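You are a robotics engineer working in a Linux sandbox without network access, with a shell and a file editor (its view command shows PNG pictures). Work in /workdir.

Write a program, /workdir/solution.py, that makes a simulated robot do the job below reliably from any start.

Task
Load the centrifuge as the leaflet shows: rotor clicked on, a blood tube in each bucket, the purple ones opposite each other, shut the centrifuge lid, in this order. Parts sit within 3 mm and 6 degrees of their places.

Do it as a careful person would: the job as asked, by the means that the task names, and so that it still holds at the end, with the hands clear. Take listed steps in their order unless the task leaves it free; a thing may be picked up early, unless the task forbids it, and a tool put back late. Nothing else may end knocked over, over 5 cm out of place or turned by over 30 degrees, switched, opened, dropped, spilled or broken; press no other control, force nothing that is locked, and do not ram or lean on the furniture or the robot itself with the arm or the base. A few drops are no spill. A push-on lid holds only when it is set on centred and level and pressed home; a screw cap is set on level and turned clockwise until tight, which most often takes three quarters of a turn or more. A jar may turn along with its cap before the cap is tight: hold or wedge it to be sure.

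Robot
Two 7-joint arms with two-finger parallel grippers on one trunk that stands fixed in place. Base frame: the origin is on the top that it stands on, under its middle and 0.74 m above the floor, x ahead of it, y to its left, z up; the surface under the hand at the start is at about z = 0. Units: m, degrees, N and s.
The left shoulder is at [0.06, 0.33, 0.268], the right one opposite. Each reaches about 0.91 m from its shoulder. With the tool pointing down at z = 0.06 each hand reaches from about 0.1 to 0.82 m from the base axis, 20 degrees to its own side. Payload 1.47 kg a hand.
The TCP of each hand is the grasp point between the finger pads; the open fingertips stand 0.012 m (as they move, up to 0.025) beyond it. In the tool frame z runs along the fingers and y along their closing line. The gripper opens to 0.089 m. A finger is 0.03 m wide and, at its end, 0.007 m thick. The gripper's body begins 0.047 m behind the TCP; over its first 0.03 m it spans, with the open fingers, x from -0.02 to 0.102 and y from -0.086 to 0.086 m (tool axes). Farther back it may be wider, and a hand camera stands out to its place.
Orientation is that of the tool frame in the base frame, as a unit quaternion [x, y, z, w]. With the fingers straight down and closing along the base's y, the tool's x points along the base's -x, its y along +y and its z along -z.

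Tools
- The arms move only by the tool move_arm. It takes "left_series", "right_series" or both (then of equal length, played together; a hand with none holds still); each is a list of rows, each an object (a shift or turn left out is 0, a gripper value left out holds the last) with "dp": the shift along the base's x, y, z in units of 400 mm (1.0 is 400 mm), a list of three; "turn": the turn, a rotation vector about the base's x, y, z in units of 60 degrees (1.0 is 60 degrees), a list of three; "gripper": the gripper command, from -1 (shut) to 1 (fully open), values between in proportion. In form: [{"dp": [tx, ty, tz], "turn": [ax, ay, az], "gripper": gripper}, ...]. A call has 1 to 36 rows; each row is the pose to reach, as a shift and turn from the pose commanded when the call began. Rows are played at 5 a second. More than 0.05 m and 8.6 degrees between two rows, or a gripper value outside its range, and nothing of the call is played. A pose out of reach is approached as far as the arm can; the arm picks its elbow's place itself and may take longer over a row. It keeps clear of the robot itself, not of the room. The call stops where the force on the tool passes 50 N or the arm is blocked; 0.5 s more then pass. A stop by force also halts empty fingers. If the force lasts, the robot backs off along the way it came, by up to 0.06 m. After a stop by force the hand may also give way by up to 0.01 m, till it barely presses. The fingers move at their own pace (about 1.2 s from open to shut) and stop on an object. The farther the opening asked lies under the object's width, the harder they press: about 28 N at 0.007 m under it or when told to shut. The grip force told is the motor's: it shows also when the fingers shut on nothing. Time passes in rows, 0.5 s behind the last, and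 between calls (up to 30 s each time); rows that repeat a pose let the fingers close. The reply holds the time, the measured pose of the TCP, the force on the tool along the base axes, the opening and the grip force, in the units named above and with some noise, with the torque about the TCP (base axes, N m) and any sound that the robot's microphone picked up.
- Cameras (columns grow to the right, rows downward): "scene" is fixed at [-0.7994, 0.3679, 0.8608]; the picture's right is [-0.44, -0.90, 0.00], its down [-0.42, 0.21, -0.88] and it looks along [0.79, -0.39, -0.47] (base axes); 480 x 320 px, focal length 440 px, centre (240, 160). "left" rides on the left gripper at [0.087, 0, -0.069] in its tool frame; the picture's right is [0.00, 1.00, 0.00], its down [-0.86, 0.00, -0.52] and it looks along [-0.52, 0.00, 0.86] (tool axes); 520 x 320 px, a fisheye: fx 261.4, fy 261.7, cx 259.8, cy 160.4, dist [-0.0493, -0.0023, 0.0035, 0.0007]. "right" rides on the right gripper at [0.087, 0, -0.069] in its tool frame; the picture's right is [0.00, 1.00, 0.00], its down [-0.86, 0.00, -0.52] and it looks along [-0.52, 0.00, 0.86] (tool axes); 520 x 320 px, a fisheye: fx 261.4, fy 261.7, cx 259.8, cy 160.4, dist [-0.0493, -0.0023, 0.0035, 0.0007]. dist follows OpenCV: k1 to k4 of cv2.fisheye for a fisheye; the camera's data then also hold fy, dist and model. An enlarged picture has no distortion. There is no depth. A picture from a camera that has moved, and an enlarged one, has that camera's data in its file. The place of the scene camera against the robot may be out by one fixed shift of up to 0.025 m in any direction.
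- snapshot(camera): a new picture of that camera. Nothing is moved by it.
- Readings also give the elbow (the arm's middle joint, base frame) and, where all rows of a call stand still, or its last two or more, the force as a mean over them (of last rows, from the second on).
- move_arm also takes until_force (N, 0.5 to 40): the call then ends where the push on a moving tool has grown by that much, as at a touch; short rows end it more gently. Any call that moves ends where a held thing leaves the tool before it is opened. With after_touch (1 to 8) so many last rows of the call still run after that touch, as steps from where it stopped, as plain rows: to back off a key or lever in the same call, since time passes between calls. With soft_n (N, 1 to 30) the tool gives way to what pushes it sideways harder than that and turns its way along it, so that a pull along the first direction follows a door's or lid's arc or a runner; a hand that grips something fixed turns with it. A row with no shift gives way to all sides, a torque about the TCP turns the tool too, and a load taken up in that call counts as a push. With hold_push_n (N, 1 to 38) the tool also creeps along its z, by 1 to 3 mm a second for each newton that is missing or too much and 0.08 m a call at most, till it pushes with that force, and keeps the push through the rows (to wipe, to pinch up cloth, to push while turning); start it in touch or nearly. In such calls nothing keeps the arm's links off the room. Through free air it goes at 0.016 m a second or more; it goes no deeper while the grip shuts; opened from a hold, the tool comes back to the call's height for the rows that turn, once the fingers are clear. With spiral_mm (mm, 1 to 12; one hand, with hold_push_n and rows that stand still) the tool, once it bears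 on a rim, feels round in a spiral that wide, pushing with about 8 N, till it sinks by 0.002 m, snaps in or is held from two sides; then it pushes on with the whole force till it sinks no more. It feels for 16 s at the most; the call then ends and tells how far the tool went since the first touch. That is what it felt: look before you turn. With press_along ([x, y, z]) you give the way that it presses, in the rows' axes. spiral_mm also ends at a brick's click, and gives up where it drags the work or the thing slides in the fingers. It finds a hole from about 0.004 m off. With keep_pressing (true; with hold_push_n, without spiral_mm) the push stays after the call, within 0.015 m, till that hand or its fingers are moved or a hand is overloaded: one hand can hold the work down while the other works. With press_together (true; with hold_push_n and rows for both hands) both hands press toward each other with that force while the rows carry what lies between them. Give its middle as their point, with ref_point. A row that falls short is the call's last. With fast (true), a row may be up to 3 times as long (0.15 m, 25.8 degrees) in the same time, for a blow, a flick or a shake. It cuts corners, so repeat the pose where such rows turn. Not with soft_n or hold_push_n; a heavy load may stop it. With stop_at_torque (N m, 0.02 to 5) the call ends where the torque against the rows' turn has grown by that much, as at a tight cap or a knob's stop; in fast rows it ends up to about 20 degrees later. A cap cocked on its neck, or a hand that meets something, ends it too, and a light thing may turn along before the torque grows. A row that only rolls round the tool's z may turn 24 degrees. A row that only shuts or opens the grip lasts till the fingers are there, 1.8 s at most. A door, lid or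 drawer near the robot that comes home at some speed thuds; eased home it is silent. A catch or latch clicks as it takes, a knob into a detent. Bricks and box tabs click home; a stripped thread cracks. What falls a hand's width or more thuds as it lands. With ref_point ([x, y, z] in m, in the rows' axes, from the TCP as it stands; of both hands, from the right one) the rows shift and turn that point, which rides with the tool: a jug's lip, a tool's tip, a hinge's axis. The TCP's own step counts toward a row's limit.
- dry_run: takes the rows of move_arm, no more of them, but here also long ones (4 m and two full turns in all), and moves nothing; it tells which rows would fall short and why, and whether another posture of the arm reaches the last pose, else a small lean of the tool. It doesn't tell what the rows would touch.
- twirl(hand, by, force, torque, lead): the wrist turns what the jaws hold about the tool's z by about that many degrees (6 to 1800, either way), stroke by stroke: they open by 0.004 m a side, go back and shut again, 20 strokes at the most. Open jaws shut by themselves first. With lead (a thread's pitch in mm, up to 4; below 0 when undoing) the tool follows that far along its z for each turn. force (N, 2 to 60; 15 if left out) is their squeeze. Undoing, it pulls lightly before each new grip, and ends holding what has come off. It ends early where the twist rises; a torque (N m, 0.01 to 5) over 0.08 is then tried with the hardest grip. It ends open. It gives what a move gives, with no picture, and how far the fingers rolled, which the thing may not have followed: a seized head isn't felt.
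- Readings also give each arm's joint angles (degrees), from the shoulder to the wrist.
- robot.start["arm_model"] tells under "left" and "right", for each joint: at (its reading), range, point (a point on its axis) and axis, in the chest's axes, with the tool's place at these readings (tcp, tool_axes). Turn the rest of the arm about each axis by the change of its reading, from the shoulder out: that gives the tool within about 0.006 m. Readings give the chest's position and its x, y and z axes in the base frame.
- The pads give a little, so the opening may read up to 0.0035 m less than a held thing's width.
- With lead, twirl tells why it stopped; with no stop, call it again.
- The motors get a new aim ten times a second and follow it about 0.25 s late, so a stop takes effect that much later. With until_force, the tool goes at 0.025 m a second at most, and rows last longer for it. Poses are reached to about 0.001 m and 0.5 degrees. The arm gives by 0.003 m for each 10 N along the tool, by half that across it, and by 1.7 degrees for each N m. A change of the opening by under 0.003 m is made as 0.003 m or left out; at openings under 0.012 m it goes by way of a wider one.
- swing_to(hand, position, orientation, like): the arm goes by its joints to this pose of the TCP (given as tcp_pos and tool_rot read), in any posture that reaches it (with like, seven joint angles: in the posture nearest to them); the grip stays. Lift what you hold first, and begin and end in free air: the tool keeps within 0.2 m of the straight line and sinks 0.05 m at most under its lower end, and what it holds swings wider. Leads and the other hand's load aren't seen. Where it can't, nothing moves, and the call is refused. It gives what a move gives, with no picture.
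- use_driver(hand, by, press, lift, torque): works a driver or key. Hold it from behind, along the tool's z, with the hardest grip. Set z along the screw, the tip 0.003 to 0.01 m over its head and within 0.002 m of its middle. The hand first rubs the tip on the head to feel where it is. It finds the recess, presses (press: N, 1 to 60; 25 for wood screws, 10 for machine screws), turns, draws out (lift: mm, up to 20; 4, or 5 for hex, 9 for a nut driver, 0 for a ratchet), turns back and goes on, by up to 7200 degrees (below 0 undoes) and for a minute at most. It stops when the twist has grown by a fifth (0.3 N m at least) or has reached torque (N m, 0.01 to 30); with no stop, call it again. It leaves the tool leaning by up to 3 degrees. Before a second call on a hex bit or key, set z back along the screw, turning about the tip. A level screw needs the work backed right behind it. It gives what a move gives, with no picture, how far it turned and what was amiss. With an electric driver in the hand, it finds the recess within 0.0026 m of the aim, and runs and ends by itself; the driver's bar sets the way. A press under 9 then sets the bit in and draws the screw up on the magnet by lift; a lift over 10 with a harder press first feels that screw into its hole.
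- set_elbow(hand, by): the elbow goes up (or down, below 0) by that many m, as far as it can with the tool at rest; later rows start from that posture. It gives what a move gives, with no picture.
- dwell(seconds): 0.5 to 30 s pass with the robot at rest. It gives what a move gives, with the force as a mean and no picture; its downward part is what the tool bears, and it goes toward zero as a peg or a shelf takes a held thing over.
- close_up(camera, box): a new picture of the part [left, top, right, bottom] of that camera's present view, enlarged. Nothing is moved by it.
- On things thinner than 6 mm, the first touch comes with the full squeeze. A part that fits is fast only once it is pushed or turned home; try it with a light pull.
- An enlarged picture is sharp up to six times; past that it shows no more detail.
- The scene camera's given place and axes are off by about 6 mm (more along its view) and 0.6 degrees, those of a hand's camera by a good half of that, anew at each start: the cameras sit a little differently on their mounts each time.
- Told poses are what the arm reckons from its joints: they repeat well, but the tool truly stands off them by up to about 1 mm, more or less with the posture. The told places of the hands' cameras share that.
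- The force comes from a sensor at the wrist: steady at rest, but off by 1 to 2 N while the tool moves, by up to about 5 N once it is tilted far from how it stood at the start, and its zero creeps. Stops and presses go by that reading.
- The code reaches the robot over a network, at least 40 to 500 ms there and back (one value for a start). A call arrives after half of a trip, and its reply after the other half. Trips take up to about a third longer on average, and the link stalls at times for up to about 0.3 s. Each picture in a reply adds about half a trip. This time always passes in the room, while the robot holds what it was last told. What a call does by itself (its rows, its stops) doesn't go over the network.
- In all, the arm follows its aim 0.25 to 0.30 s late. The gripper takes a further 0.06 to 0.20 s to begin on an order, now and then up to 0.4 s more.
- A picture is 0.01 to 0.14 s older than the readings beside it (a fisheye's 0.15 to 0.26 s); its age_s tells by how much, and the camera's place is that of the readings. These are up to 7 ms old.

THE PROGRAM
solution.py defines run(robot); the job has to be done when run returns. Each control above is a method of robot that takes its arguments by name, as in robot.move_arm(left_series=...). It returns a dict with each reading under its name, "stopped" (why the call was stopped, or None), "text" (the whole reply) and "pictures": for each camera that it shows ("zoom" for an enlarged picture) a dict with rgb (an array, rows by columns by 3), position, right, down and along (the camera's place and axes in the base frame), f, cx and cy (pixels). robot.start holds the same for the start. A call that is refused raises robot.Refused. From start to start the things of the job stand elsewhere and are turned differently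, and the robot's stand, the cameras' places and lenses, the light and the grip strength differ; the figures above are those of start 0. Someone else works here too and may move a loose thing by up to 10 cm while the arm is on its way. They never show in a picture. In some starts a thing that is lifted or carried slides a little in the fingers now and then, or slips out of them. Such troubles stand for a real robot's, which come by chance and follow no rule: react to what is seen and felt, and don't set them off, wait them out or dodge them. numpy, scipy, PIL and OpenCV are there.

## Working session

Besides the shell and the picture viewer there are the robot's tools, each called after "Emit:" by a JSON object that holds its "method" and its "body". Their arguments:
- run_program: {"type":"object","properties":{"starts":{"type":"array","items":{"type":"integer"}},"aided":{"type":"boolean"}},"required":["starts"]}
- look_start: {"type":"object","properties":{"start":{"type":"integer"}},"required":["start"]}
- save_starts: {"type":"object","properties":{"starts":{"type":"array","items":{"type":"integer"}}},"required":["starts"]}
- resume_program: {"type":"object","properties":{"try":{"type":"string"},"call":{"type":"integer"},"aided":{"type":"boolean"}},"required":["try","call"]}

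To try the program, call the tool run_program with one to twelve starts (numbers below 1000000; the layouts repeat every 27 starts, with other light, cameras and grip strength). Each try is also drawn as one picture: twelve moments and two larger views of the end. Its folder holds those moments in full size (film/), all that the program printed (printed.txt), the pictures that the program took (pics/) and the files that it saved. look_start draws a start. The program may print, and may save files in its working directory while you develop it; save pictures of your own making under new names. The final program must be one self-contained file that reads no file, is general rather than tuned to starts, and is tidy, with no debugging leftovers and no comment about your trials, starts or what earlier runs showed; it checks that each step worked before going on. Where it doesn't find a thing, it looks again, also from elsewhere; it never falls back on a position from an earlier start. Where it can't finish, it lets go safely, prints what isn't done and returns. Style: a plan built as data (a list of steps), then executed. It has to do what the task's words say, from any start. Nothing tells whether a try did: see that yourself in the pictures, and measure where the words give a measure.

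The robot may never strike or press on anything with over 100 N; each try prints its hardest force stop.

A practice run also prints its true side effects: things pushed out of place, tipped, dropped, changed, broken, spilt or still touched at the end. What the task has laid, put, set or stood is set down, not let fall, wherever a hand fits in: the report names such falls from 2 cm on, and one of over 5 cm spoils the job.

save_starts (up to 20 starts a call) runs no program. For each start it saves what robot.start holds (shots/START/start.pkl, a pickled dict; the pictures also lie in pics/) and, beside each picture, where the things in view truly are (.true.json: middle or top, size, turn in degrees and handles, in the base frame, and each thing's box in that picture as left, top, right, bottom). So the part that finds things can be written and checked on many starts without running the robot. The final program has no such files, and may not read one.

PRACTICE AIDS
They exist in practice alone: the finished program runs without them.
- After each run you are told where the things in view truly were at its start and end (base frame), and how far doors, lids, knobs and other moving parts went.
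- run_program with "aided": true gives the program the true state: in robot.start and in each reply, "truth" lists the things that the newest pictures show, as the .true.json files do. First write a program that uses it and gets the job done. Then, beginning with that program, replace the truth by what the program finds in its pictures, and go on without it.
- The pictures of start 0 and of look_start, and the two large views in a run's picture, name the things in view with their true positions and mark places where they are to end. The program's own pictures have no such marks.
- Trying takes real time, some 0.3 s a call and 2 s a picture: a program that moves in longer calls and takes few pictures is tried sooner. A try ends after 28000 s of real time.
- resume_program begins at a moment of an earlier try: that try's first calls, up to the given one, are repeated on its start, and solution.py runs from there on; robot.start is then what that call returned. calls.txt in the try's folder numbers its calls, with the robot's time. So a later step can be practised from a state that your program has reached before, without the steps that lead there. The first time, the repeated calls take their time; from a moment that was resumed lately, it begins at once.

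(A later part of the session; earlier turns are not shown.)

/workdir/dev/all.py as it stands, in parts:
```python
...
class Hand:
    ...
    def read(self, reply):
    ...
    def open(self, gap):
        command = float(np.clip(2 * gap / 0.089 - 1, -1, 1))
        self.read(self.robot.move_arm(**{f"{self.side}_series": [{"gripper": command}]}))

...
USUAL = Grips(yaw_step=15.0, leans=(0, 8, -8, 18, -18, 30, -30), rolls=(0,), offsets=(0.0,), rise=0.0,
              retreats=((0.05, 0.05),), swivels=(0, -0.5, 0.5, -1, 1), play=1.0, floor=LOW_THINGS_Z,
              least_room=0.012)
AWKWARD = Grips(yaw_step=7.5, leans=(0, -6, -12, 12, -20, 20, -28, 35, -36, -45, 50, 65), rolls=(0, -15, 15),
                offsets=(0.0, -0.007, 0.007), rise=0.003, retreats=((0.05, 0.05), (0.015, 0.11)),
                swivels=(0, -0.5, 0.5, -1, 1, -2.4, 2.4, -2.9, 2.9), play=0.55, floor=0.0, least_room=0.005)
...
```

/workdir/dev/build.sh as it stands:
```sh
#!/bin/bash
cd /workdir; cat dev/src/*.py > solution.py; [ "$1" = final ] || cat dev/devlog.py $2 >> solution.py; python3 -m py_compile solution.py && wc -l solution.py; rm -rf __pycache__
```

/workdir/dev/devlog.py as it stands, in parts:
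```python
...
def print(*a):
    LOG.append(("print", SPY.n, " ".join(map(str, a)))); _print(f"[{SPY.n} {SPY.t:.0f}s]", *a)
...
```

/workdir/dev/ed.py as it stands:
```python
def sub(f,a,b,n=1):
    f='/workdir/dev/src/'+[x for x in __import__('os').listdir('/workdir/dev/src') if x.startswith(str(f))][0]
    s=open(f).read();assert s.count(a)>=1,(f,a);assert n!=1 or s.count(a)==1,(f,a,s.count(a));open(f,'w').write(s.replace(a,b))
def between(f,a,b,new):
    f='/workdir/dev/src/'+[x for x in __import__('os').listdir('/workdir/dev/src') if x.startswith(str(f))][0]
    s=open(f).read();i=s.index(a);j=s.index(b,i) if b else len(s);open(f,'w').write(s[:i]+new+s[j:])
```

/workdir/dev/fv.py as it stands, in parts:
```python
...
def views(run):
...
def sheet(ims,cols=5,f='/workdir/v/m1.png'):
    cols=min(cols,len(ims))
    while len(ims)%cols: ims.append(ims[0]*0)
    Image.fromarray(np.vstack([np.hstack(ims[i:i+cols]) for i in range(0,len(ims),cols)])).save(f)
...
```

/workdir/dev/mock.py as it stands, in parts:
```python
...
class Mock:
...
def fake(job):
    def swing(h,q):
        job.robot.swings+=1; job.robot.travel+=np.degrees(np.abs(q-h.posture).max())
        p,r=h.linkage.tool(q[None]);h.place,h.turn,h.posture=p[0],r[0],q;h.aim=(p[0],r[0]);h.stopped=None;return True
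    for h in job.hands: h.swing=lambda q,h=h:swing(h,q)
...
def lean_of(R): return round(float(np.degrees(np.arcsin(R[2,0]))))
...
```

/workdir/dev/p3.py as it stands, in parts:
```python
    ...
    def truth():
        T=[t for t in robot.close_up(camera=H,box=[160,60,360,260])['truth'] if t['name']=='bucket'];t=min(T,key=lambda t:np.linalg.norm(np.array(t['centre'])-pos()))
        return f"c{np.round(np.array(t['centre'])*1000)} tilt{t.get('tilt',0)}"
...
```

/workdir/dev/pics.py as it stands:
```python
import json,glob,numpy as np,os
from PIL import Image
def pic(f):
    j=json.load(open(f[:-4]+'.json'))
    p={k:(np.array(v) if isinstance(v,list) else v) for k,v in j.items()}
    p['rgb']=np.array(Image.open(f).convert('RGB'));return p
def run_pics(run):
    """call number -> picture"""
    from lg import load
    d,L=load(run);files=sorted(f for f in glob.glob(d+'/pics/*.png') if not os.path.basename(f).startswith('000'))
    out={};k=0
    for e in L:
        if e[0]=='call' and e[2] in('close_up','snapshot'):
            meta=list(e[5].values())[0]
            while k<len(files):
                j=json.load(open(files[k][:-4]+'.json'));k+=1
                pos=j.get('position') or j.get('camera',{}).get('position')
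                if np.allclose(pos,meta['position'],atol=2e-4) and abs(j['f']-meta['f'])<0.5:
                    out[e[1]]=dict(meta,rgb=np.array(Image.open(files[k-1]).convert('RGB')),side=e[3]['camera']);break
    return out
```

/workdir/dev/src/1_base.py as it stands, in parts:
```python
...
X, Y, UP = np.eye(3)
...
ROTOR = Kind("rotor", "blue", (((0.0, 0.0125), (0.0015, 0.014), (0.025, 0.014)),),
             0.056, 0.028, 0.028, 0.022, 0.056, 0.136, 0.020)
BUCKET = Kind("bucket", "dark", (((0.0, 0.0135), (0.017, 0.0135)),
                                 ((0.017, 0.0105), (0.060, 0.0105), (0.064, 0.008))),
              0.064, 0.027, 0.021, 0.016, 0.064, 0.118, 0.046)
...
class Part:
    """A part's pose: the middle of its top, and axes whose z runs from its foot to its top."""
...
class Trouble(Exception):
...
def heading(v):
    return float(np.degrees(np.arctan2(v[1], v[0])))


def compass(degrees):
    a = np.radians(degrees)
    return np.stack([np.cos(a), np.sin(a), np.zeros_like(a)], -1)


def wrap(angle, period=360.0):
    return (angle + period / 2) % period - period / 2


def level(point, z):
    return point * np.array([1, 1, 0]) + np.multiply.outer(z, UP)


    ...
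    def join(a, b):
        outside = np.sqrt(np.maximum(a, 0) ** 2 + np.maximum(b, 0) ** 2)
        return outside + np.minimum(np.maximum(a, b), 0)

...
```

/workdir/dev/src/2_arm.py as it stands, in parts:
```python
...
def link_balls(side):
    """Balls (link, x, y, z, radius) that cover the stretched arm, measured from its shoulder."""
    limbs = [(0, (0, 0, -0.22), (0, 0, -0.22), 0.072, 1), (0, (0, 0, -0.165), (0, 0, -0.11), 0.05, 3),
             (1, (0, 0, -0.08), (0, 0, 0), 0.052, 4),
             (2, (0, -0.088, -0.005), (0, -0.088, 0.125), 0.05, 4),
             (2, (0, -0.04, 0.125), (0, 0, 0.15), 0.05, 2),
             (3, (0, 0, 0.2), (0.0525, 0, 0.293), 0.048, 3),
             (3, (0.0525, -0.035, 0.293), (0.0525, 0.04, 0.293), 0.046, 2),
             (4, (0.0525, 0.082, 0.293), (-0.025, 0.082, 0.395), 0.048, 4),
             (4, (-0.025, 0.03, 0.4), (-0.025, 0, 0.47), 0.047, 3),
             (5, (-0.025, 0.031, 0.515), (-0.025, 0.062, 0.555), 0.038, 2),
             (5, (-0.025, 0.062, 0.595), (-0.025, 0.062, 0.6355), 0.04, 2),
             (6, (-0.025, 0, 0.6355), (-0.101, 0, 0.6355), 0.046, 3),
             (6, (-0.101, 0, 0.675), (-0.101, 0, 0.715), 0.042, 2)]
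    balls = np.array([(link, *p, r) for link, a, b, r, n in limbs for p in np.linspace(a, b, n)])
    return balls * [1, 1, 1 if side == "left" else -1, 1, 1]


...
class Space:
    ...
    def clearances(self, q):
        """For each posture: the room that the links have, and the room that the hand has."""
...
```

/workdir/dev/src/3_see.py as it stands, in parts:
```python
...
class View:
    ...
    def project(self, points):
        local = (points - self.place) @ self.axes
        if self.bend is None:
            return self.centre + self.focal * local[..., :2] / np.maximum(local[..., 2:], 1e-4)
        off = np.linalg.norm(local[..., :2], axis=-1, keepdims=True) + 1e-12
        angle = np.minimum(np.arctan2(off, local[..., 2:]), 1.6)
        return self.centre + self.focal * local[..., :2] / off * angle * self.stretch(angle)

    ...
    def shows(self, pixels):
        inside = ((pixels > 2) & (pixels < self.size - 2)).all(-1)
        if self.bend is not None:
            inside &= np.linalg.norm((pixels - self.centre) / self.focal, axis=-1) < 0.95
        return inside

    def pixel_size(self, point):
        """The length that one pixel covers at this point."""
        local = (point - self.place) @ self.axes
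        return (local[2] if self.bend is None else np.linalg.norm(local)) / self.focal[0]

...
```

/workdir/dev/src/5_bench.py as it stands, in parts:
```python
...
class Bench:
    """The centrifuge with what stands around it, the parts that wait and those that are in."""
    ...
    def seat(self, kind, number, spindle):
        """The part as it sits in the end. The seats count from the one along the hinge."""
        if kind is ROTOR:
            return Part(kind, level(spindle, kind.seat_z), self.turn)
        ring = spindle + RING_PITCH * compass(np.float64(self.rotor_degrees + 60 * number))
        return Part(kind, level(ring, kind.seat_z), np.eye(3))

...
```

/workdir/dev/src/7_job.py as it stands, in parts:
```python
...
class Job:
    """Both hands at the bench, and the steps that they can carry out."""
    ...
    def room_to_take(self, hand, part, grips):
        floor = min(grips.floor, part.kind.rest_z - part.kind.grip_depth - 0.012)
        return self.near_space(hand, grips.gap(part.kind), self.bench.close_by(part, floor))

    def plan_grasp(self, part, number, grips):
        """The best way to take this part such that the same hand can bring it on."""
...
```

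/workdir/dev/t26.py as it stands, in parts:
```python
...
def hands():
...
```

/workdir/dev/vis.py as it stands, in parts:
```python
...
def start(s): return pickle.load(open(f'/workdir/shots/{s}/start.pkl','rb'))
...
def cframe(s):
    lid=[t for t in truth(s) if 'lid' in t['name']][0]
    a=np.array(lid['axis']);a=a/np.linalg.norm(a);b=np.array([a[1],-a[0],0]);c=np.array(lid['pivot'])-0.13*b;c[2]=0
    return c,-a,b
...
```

View /workdir/runs/027_start7203/film/11_1248s.png

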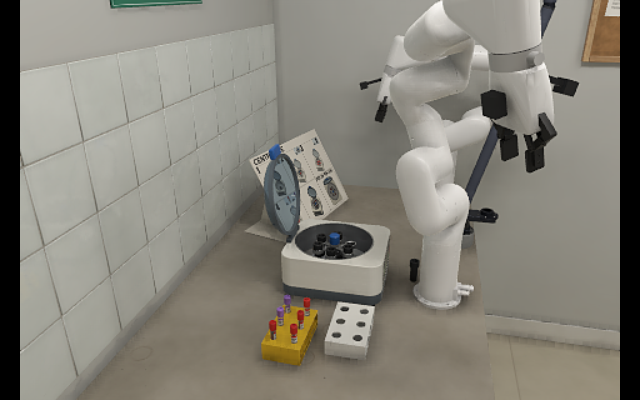

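```bash
cd /workdir/dev; cat mock.py; cat lib.py; for r in 13:48 18:129 19:129; do echo $r; python3 lg.py $r | grep -E "chosen bucket|##" | cut -c1-100 | head -12; done
```

```text
"""offline planner test: perception replaced by the truth, motion by ideal kinematics"""
import sys,time; sys.path.insert(0,'/workdir/dev')
from lib import *
import vis
class Mock:
    class Refused(Exception): pass
    def __init__(s,start): s.start=start; s.swings=0; s.travel=0
def fake(job):
    def swing(h,q):
        job.robot.swings+=1; job.robot.travel+=np.degrees(np.abs(q-h.posture).max())
        p,r=h.linkage.tool(q[None]);h.place,h.turn,h.posture=p[0],r[0],q;h.aim=(p[0],r[0]);h.stopped=None;return True
    for h in job.hands: h.swing=lambda q,h=h:swing(h,q)
def put(h,q):
    p,r=h.linkage.tool(q[None]);h.place,h.turn,h.posture=p[0],r[0],q
def lean_of(R): return round(float(np.degrees(np.arcsin(R[2,0]))))
def trial(s,seed=None):
    d=vis.start(s);c,r,b=vis.cframe(s);c=c+0.012*b;T=vis.truth(s)
    job=Job(Mock(d));fake(job);B=job.bench=Bench(c,heading(r));out=[];t0=time.process_time()
    for hand in sorted(job.hands,key=lambda h:apart(h.linkage.shoulder,c)):
        P=rolls_over(hand,job.far_space(hand,job.column(job.other(hand))),c+RIM_Z*UP)
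        if P is None: out.append(hand.side[0].upper()+'-');continue
        job.approach(hand,P);put(hand,P[-1]);hand.spindle=c;out.append(hand.side[0].upper()+str(round(np.degrees(np.arccos(-hand.turn[2,2]+-1e-9)))))
    for t in T:
        k={'rotor':ROTOR,'bucket':BUCKET,'blood tube':RED}.get(t['name'])
        if k: B.waiting.append(Part(k,level(t['centre'],k.rest_z),np.eye(3),1.0))
    B.rotor_degrees=B.degrees
    def nosearch(*a): raise Trouble('unreachable '+str([p.top[:2].round(3) for p in B.waiting if p.kind is k]))
    job.search=nosearch
    for k in (ROTOR,BUCKET,RED):
        n=0
        for _ in range(10):
            if not [p for p in B.waiting if p.kind is k]: break
            try:
                w=job.choose(k,n);part=w.goal
                h=w.hand;h.gap=w.grips.gap(k);job.approach(h,w.postures);B.waiting.remove(part);h.gap=k.width
                if w.grips is USUAL: B.vacated.append(part)
                h.load=gripped(part,w.places[2],w.turns[2]);put(h,w.postures[-1])
                L=lean_of(w.turns[0]);out.append(f"{h.side[0].upper()}{w.cost:.1f}"+(f'/{L}' if L else ''))
                if w.grips is not USUAL: out.append(f"<yaw {heading(w.turns[0][:,0]):.0f} roll {np.degrees(np.arcsin(w.turns[0][2,1])):.0f} off {(w.places[2]-grip_pose(part,w.turns[2]))[:2].round(3)} lift {w.places[3,2]-w.places[2,2]:.3f} q {np.degrees(w.postures[2]).round()} room {job.room_to_take(h,part,w.grips).clearances(w.postures).min(0).round(3)}>")
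                v=job.plan_seating(h,h.load,n)
                if v: B.seated.append(v.goal);n+=1
                else: v=job.plan_standing(h,h.load);B.waiting.append(v.goal);out.append('park')
                job.approach(h,v.postures);h.load=None;put(h,v.postures[0])
            except Trouble as e:
                out.append(f'!!{e}')
                for h in job.hands: h.load=None
                if 'unreach' in str(e): break
        out.append('|')
    w=cheapest(job.plan_shutting(h) for h in job.workers)
    if np.isfinite(w.cost):
        try: job.approach(w.hand,w.postures)
        except Trouble as e: out.append(f'!!{e}')
        out.append(f'lid {w.hand.side[0]} {w.cost:.1f} {lean_of(w.turns[0])} {lean_of(w.turns[-1])}')
    else: out.append('!!lid')
    print(s,' '.join(out),'swings',job.robot.swings,round(job.robot.travel),f'cpu {time.process_time()-t0:.0f}',flush=True)
if __name__=='__main__':
    for s in (map(int,sys.argv[1:]) if sys.argv[1:] else range(27)): trial(s)
import glob
exec(compile(''.join(open(f).read() for f in sorted(glob.glob('/workdir/dev/src/*.py'))),'/workdir/dev/all.py','exec'))
open('/workdir/dev/all.py','w').write(''.join(open(f).read() for f in sorted(glob.glob('/workdir/dev/src/*.py'))))
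13:48
   chosen bucket [118 265] right 7.4 lean -8
  ## hang a bucket in ring 1: no free way for the right arm
   chosen bucket [118 265] right 6.5 lean -8
  ## hang a bucket in ring 1: no free way for the right arm
   chosen bucket [118 265] right 6.6 lean -8
  ## hang a bucket in ring 1: no free way for the right arm
   chosen bucket [118 265] right 7.5 lean -8
  ## hang a bucket in ring 1: no free way for the right arm
  ## Not done: hang a bucket in ring 1; hang a bucket in ring 2; hang a bucket in ring 3; hang a buc
18:129
  ## Traceback (most recent call last):
19:129
   chosen bucket [171 486] left 1.5 lean -8
   chosen bucket [265 672] left 2.2 lean 0
   chosen bucket [314 712] left 1.8 lean 0
   chosen bucket [524 520] left 0.7 lean 0
   chosen bucket [324 566] left 1.3 lean 0
   chosen bucket [591 370] left 5.5 lean -18
   chosen bucket [277 493] left 5.2 lean 0
   chosen bucket [277 540] left 7.7 lean 30
   chosen bucket [235 545] left 3.7 lean -8
   chosen bucket [231 593] left 5.5 lean 0
   chosen bucket [277 590] left 3.1 lean 0
   chosen bucket [231 547] left 3.5 lean 0
```

Emit:
{"method": "save_starts", "body": {"starts": [7203]}}

```text
shots/7203: start.pkl, pics/000_scene.true.json, pics/000_right.true.json, pics/000_left.true.json
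```

```bash
cd /workdir/dev; cat vis.py | head -30; python3 mock.py 21 2>&1 | cut -c1-700;  python3 mock.py 7203 2>&1 | tail -3 | cut -c1-700; python3 lg.py 19:129 | grep -E "chosen bucket|##" | cut -c1-100 | tail -n +13| head -12; python3 lg.py 27:7203 | grep -E "cal"; python3 lg.py 27:7203 175 215 | cut -c1-150 | grep -v waiting | head -30
```

```text
import numpy as np, cv2, pickle, json
from PIL import Image
def proj(p,P):
    d=np.asarray(P,float)-p['position']
    x,y,z=d@p['right'],d@p['down'],d@p['along']
    if p.get('model')=='fisheye':
        r=np.hypot(x,y)+1e-12; th=np.arctan2(r,z); k=p['dist']; td=th*(1+k[0]*th**2+k[1]*th**4+k[2]*th**6+k[3]*th**8)
        return np.stack([p['cx']+p['f']*td*x/r,p['cy']+p['fy']*td*y/r],-1)
    z=np.maximum(z,1e-6)
    return np.stack([p['cx']+p['f']*x/z,p['cy']+p['f']*y/z],-1)
def ray(p,uv):
    uv=np.asarray(uv,float)
    x=(uv[...,0]-p['cx'])/p['f']; y=(uv[...,1]-p['cy'])/p.get('fy',p['f'])
    if p.get('model')=='fisheye':
        td=np.hypot(x,y)+1e-12; th=td.copy(); k=p['dist']
        for _ in range(8): th=td/(1+k[0]*th**2+k[1]*th**4+k[2]*th**6+k[3]*th**8)
        x,y,z=x/td*np.sin(th),y/td*np.sin(th),np.cos(th)
    else: z=np.ones_like(x)
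    d=x[...,None]*p['right']+y[...,None]*p['down']+z[...,None]*p['along']
    return d/np.linalg.norm(d,axis=-1,keepdims=True)
def onz(p,uv,z):
    d=ray(p,uv); return p['position']+d*((z-p['position'][2])/d[...,2])[...,None]
def tri(obs):
    A=np.zeros((3,3));b=np.zeros(3)
    for p,uv in obs:
        d=ray(p,uv);M=np.eye(3)-np.outer(d,d);A+=M;b+=M@p['position']
    P=np.linalg.solve(A,b); return P,[np.round(proj(p,P)-uv,1).tolist() for p,uv in obs]
def plane(p,o,ex,ey,xr,yr,res,grid=None):
    xs=np.arange(xr[0],xr[1],res); ys=np.arange(yr[1],yr[0],-res)
    X,Y=np.meshgrid(xs,ys); P=np.asarray(o)+X[...,None]*np.asarray(ex)+Y[...,None]*np.asarray(ey)
21 L12 R12 R1.3/8 | L3.3/-8 L2.2 L1.7 L0.7 L5.4/-18 R11.2/-12 <yaw -38 roll -15 off [ 0.006 -0.004] lift 0.050 q [ 83.  25.   0. 118.   8.  18. 115.] room [0.048 0.009]> | L2.1 L0.7 L0.2 L0.2 L0.4 L0.4 | lid l 2.6 0 -15 swings 83 3356 cpu 36
7203 L12 R12 R1.3/8 | L3.3/8 L2.2 L2.2 L0.7 L5.4/-18 R11.2/-12 <yaw -38 roll -15 off [ 0.006 -0.004] lift 0.050 q [ 83.  25.   0. 118.   8.  18. 115.] room [0.048 0.009]> | L2.0 L0.7 L0.2 L0.2 L0.4 L0.4 | lid l 2.6 0 -15 swings 81 3628 cpu 32
   chosen bucket [234 500] left 3.6 lean -8
   chosen bucket [225 593] left 4.6 lean 0
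  ## hang a bucket in ring 6: no bucket could be taken where it seemed to be
   chosen bucket [281 494] left 4.6 lean 0
   chosen bucket [277 599] left 2.8 lean 0
   chosen bucket [283 594] left 3.5 lean 0
   chosen bucket [226 598] left 4.5 lean 0
   chosen bucket [281 544] left 4.4 lean -8
   chosen bucket [226 493] left 5.8 lean 0
   chosen bucket [229 490] left 4.9 lean 0
   chosen bucket [279 485] left 4.0 lean 0
  ## hang a bucket in ring 6: no bucket could be taken where it seemed to be
   cal [0.7 3.6 -0.4] [0.04 0.83 -0.97] [344.0 301.4 0.0] -88.69 0.87
   cal [0.8 5.6 0.8] [0.37 0.79 -2.32] [346.2 300.7 0.0] -88.09 0.67
175 snapshot right
  > search
176 287s r swing [17.6 -226.6 635.3] F[0.1 0.0 0.1] g41.6 q[91 -23 14 56 -6 152 100] dq2 
177 289s r swing [-238.9 -282.0 701.8] F[0.3 0.6 -0.4] g41.6 q[98 -16 53 39 2 124 135] dq6 
178 291s l swing [1.7 170.9 430.0] F[-0.3 -0.3 -0.1] g38.4 q[109 -53 0 123 0 110 -2] dq1 
179 293s l swing [267.5 140.6 395.5] F[-0.3 -0.1 -0.2] g38.4 q[41 -36 1 121 0 95 -1] dq1 
180 296s l swing [404.6 490.2 330.3] F[-0.3 -0.1 -0.2] g38.4 q[-24 -19 -1 119 -0 80 0] dq1 
181 298s l swing [559.0 562.0 270.2] F[-0.3 -0.1 0.0] g38.4 q[-23 3 -2 111 -0 51 0] dq2 
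182 snapshot left
  > search
183 305s l swing [299.2 431.6 430.5] F[-0.4 0.0 -0.1] g38.4 q[-21 -37 -1 116 -0 101 1] dq2 
184 308s l swing [317.4 24.0 329.9] F[-0.4 -0.1 -0.2] g38.4 q[48 -27 1 131 1 62 -1] dq2 
185 snapshot left
   chosen bucket [453 608] left 4.0 lean -8
186 315s l move_ [317.4 23.9 329.9] F[-0.4 -0.1 -0.2] g53.1 1r  
187 318s l swing [394.5 276.0 380.8] F[-0.3 -0.3 -0.1] g53.1 q[9 -32 0 123 0 82 -22] dq0 
188 319s l swing [279.9 467.0 429.9] F[-0.1 -0.1 -0.3] g53.1 q[-30 -38 -1 116 -1 102 -42] dq2 
189 321s l swing [462.1 605.3 134.4] F[-0.4 -0.2 0.0] g53.1 q[-29 14 -3 115 -6 57 -44] dq3 
190 snapshot left
191 close_up left
   fit bucket up [453.4 608.2 64.0] d [0.0 0.0 0.0] tilt 0.0 share 0.00
192 close_up left
   fit bucket fallen [458.1 587.2 59.7] d [35.9 -19.5 46.0] tilt 6.1 share 0.47
193 close_up left
   fit bucket up [326.1 657.5 64.0] d [0.0 0.0 0.0] tilt 0.0 share 0.00
   fit bucket fallen [238.6 685.3 13.3] d [-50.0 15.9 -0.4] tilt 174.0 share 0.44
194 close_up left
   fit bucket up [479.2 557.4 104.0] d [0.0 0.0 0.0] tilt 0.0 share 0.00
   fit bucket fallen [452.9 593.6 53.7] d [30.6 77.3 40.0] tilt 172.1 share 0.53
  > search
```

```bash
cd /workdir/dev; cat > t50.py <<'EOF'
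from fv import *
ims=[]
for run in ('27:7203','26:3042','27:7910'):
    L,V=views(run);C=[]
    for sh in ((0.06,0.33,0),(0.06,-0.33,0)):
        sh=np.array(sh)
        for n,v in V.items():
            if v.bend is None: continue
            u=v.project(np.array([sh+[0,0,0.02],sh+[0,0,0.1]]))
            if v.shows(u).all() and 60<u[0,0]<460 and 40<u[0,1]<200: C.append((np.linalg.norm(v.place-sh),n,sh,heading(v.place-sh)))
    C.sort(key=lambda c:c[0]);used=[]
    for d,n,sh,h in C:
        if any(abs(wrap(h-a))<40 and s==sh[1] for a,s in used): continue
        used.append((h,sh[1]));v=V[n]
        im=cv2.resize(v.picture['rgb'],None,fx=4,fy=4,interpolation=cv2.INTER_CUBIC)
        for z,r,col in ((0,0.063,(255,0,0)),(0.02,0.046,(0,255,0)),(0.06,0.046,(0,160,255)),(0.12,0.046,(0,0,255))):
            for u in v.project(sh+z*UP+r*compass(np.arange(0,360,10.)))*4: cv2.circle(im,tuple(u.astype(int)),2,col,-1)
        for u in v.project(sh+np.outer(np.arange(0.07,0.13,0.01),[-1,0,0])+0.03*UP)*4: cv2.circle(im,tuple(u.astype(int)),3,(255,0,255),-1)
        c=(v.project(sh+0.04*UP)*4).astype(int);R=int(0.13/v.pixel_size(sh)*4)
        im=np.pad(im,((R,R),(R,R),(0,0)))[c[1]:c[1]+2*R,c[0]:c[0]+2*R]
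        im=cv2.resize(im,(320,320),interpolation=cv2.INTER_AREA);cv2.putText(im,f"{sh[1]} h{h:.0f} d{d:.2f}",(4,16),0,0.5,(255,255,0));ims.append(im)
        if len(used)>=4: break
sheet(ims[:10])
EOF
python3 t50.py
```

```text
(no output)
```

View /workdir/v/m1.png

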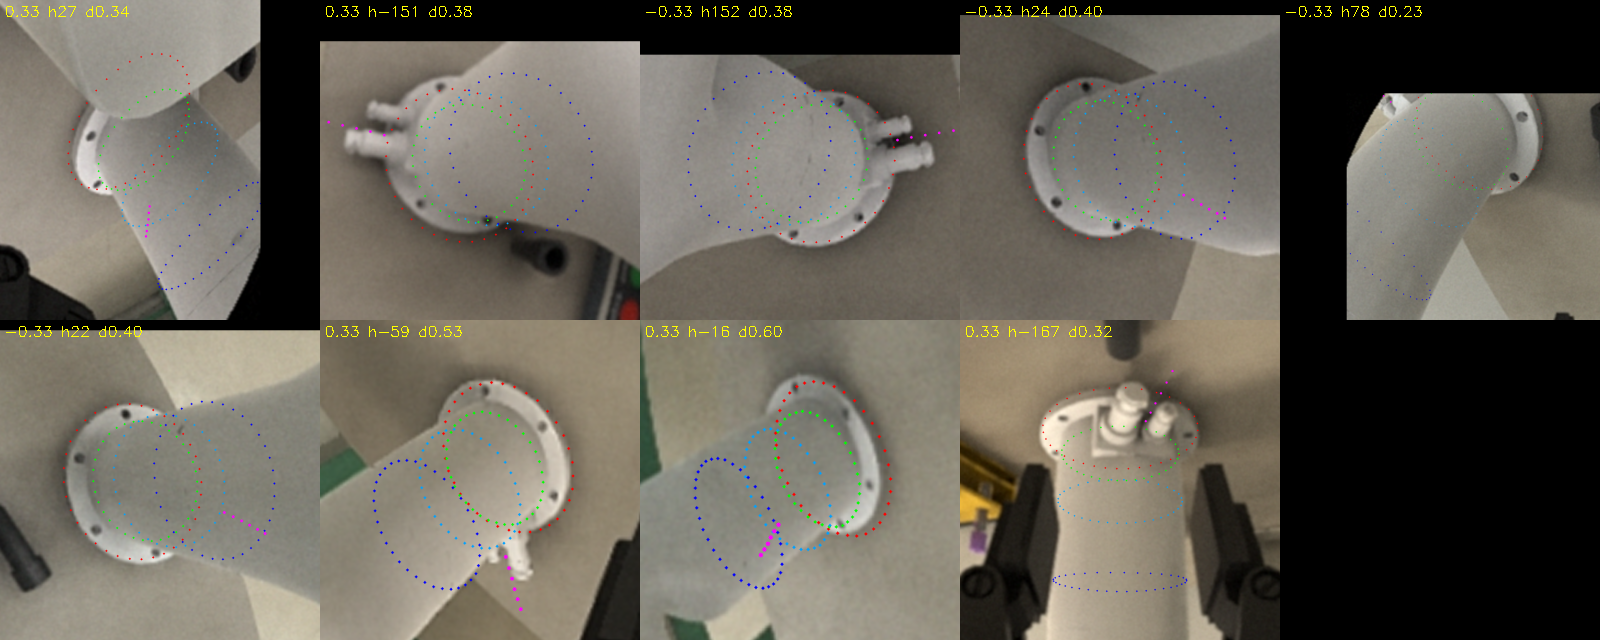

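```bash
cd /workdir/dev; cat > t51.py <<'EOF'
"""feasibility map for a bucket near the left column in layout 21"""
from mock import *
import multiprocessing as mp
def setup(s):
    d=vis.start(s);c,r,b=vis.cframe(s);c=c+0.012*b
    job=Job(Mock(d));fake(job);B=job.bench=Bench(c,heading(r));B.rotor_degrees=B.degrees
    for h in job.hands: h.spindle=c
    job.last_hand=job.hands[0]
    for t in vis.truth(s):
        if t['name']=='rotor': B.vacated.append(Part(ROTOR,level(t['centre'],ROTOR.rest_z),np.eye(3),1.0))
    B.seated=[B.seat(ROTOR,0,c)]+[B.seat(BUCKET,n,c) for n in range(5)]
    return job
def one(a):
    job=setup(7203);p=Part(BUCKET,np.array([*a,0.064]),np.eye(3),1.0);job.bench.waiting=[p]
    for g in (USUAL,AWKWARD):
        w=job.plan_grasp(p,5,g)
        if w: return f"{'U' if g is USUAL else 'A'}{w.hand.side[0]}{w.cost:4.1f}/{lean_of(w.turns[0]):3d}/{np.degrees(np.arcsin(w.turns[0][2,1])):3.0f}/{job.room_to_take(w.hand,p,g).clearances(w.postures).min()*1000:2.0f}"
    return '   ---           '
if __name__=='__main__':
    xs=(0.109,0.117,0.125,0.133,0.141);ys=(0.283,0.275,0.267,0.259,0.251)
    with mp.Pool(4) as P: R=P.map(one,[(x,y) for y in ys for x in xs])
    for i,y in enumerate(ys): print(y,'  '.join(R[5*i:5*i+5]))
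EOF
nproc; time python3 t51.py; cat > /tmp/e.py <<'EOF'
from ed import *
sub(2,'''    limbs = [(0, (0, 0, -0.22), (0, 0, -0.22), 0.072, 1), (0, (0, 0, -0.165), (0, 0, -0.11), 0.05, 3),
             (1, (0, 0, -0.08), (0, 0, 0), 0.052, 4),
''','''    limbs = [(0, (0, 0, -0.298), (0, 0, -0.298), 0.076, 1), (0, (-0.06, 0, -0.233), (-0.085, 0, -0.233), 0.026, 2),
             (0, (0, 0, -0.235), (0, 0, -0.11), 0.048, 6), (1, (0, 0, -0.08), (0, 0, 0), 0.052, 4),
''')
EOF
PYTHONPATH=. python3 /tmp/e.py; python3 t51.py
```

```text
2
0.283    ---                ---                ---                ---                ---           
0.275    ---                ---                ---                ---             Ar11.9/-12/-15/ 9
0.267    ---             Ar15.4/-36/-12/ 6  Ar11.7/-12/-15/ 9  Ar11.1/-12/-15/11  Ar10.1/-12/-15/15
0.259 Ar11.7/-28/  0/ 5  Ar 9.9/-20/  0/10  Ar 9.9/-12/  0/ 9  Ar 9.7/-12/-15/13  Ar 9.1/-12/-15/15
0.251 Ar 9.3/-20/  0/12  Ar 8.8/-20/  0/16  Ar 8.1/-12/  0/15  Ar 8.6/-12/  0/ 9  Ar 8.4/ -6/  0/14
0.283 Ar10.8/-28/  0/ 8  Ar12.5/-28/-13/12  Ar12.0/-28/-13/14  Ar11.9/ 12/ 15/ 7  Ar10.9/  0/-15/13
0.275 Ar 9.3/-28/  0/16  Ar 8.9/-28/  0/12  Ar10.9/-28/-13/16  Ar10.5/-20/-14/13  Al10.1/-45/  0/13
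0.267 Ur 8.9/-30/  0/15  Ar 8.3/-28/  0/16  Al10.0/-36/  0/ 8  Al 9.1/-36/  0/13  Ar 8.6/  0/-15/16
0.259 Ur 8.7/-30/  0/19  Ar 8.2/-20/  0/13  Al 8.4/-36/  0/15  Al 8.5/-36/  0/15  Ar 8.1/  0/-15/20
0.251 Ur 8.6/-30/  0/24  Ur 8.1/-18/  0/16  Ul 9.2/-30/  0/13  Ur 9.2/ 18/  0/13  Ur 9.9/ 30/  0/13
real	2m18.396s
user	4m11.995s
sys	0m21.309s
```

```bash
cd /workdir/dev; cat > cov.py <<'EOF'
import glob,collections,os
C=collections.defaultdict(list)
for d in sorted(glob.glob('/workdir/runs/*_start*')):
    r,s=os.path.basename(d).split('_start')
    if not s.isdigit() or int(r)<17 or not os.path.exists(d+'/printed.txt'): continue
    C[int(s)%27].append(f"{int(r)}{'+' if 'loaded and shut' in open(d+'/printed.txt').read() else '-'}")
print('; '.join(f"{k}:{','.join(C[k])}" for k in range(27)))
EOF
python3 cov.py; ./build.sh dev; (python3 mock.py > /tmp/mock_new.txt 2>&1 &)
```

```text
0:27+; 1:18-,19+,23+,24+,24+,26-,27+; 2:18-,20+; 3:20+,24+,24+,25+; 4:18-,19+; 5:20+,26+; 6:20+,25+,27+; 7:18-,20-,23+,27+; 8:20+,26-,27+; 9:; 10:18-,20-,23-,24-,25+; 11:18-,20+; 12:25+,26-; 13:17-,27+,27+; 14:27+; 15:18-,20+,24+; 16:18-,20+,25+; 17:24+,24+; 18:18-,20+,24+,24+,26-; 19:25+,27+; 20:24+,24+,27+; 21:18-,19+,27-; 22:25+; 23:18-,20-,21-,22-; 24:; 25:; 26:18-,25+,26+,27+
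2144 solution.py
```

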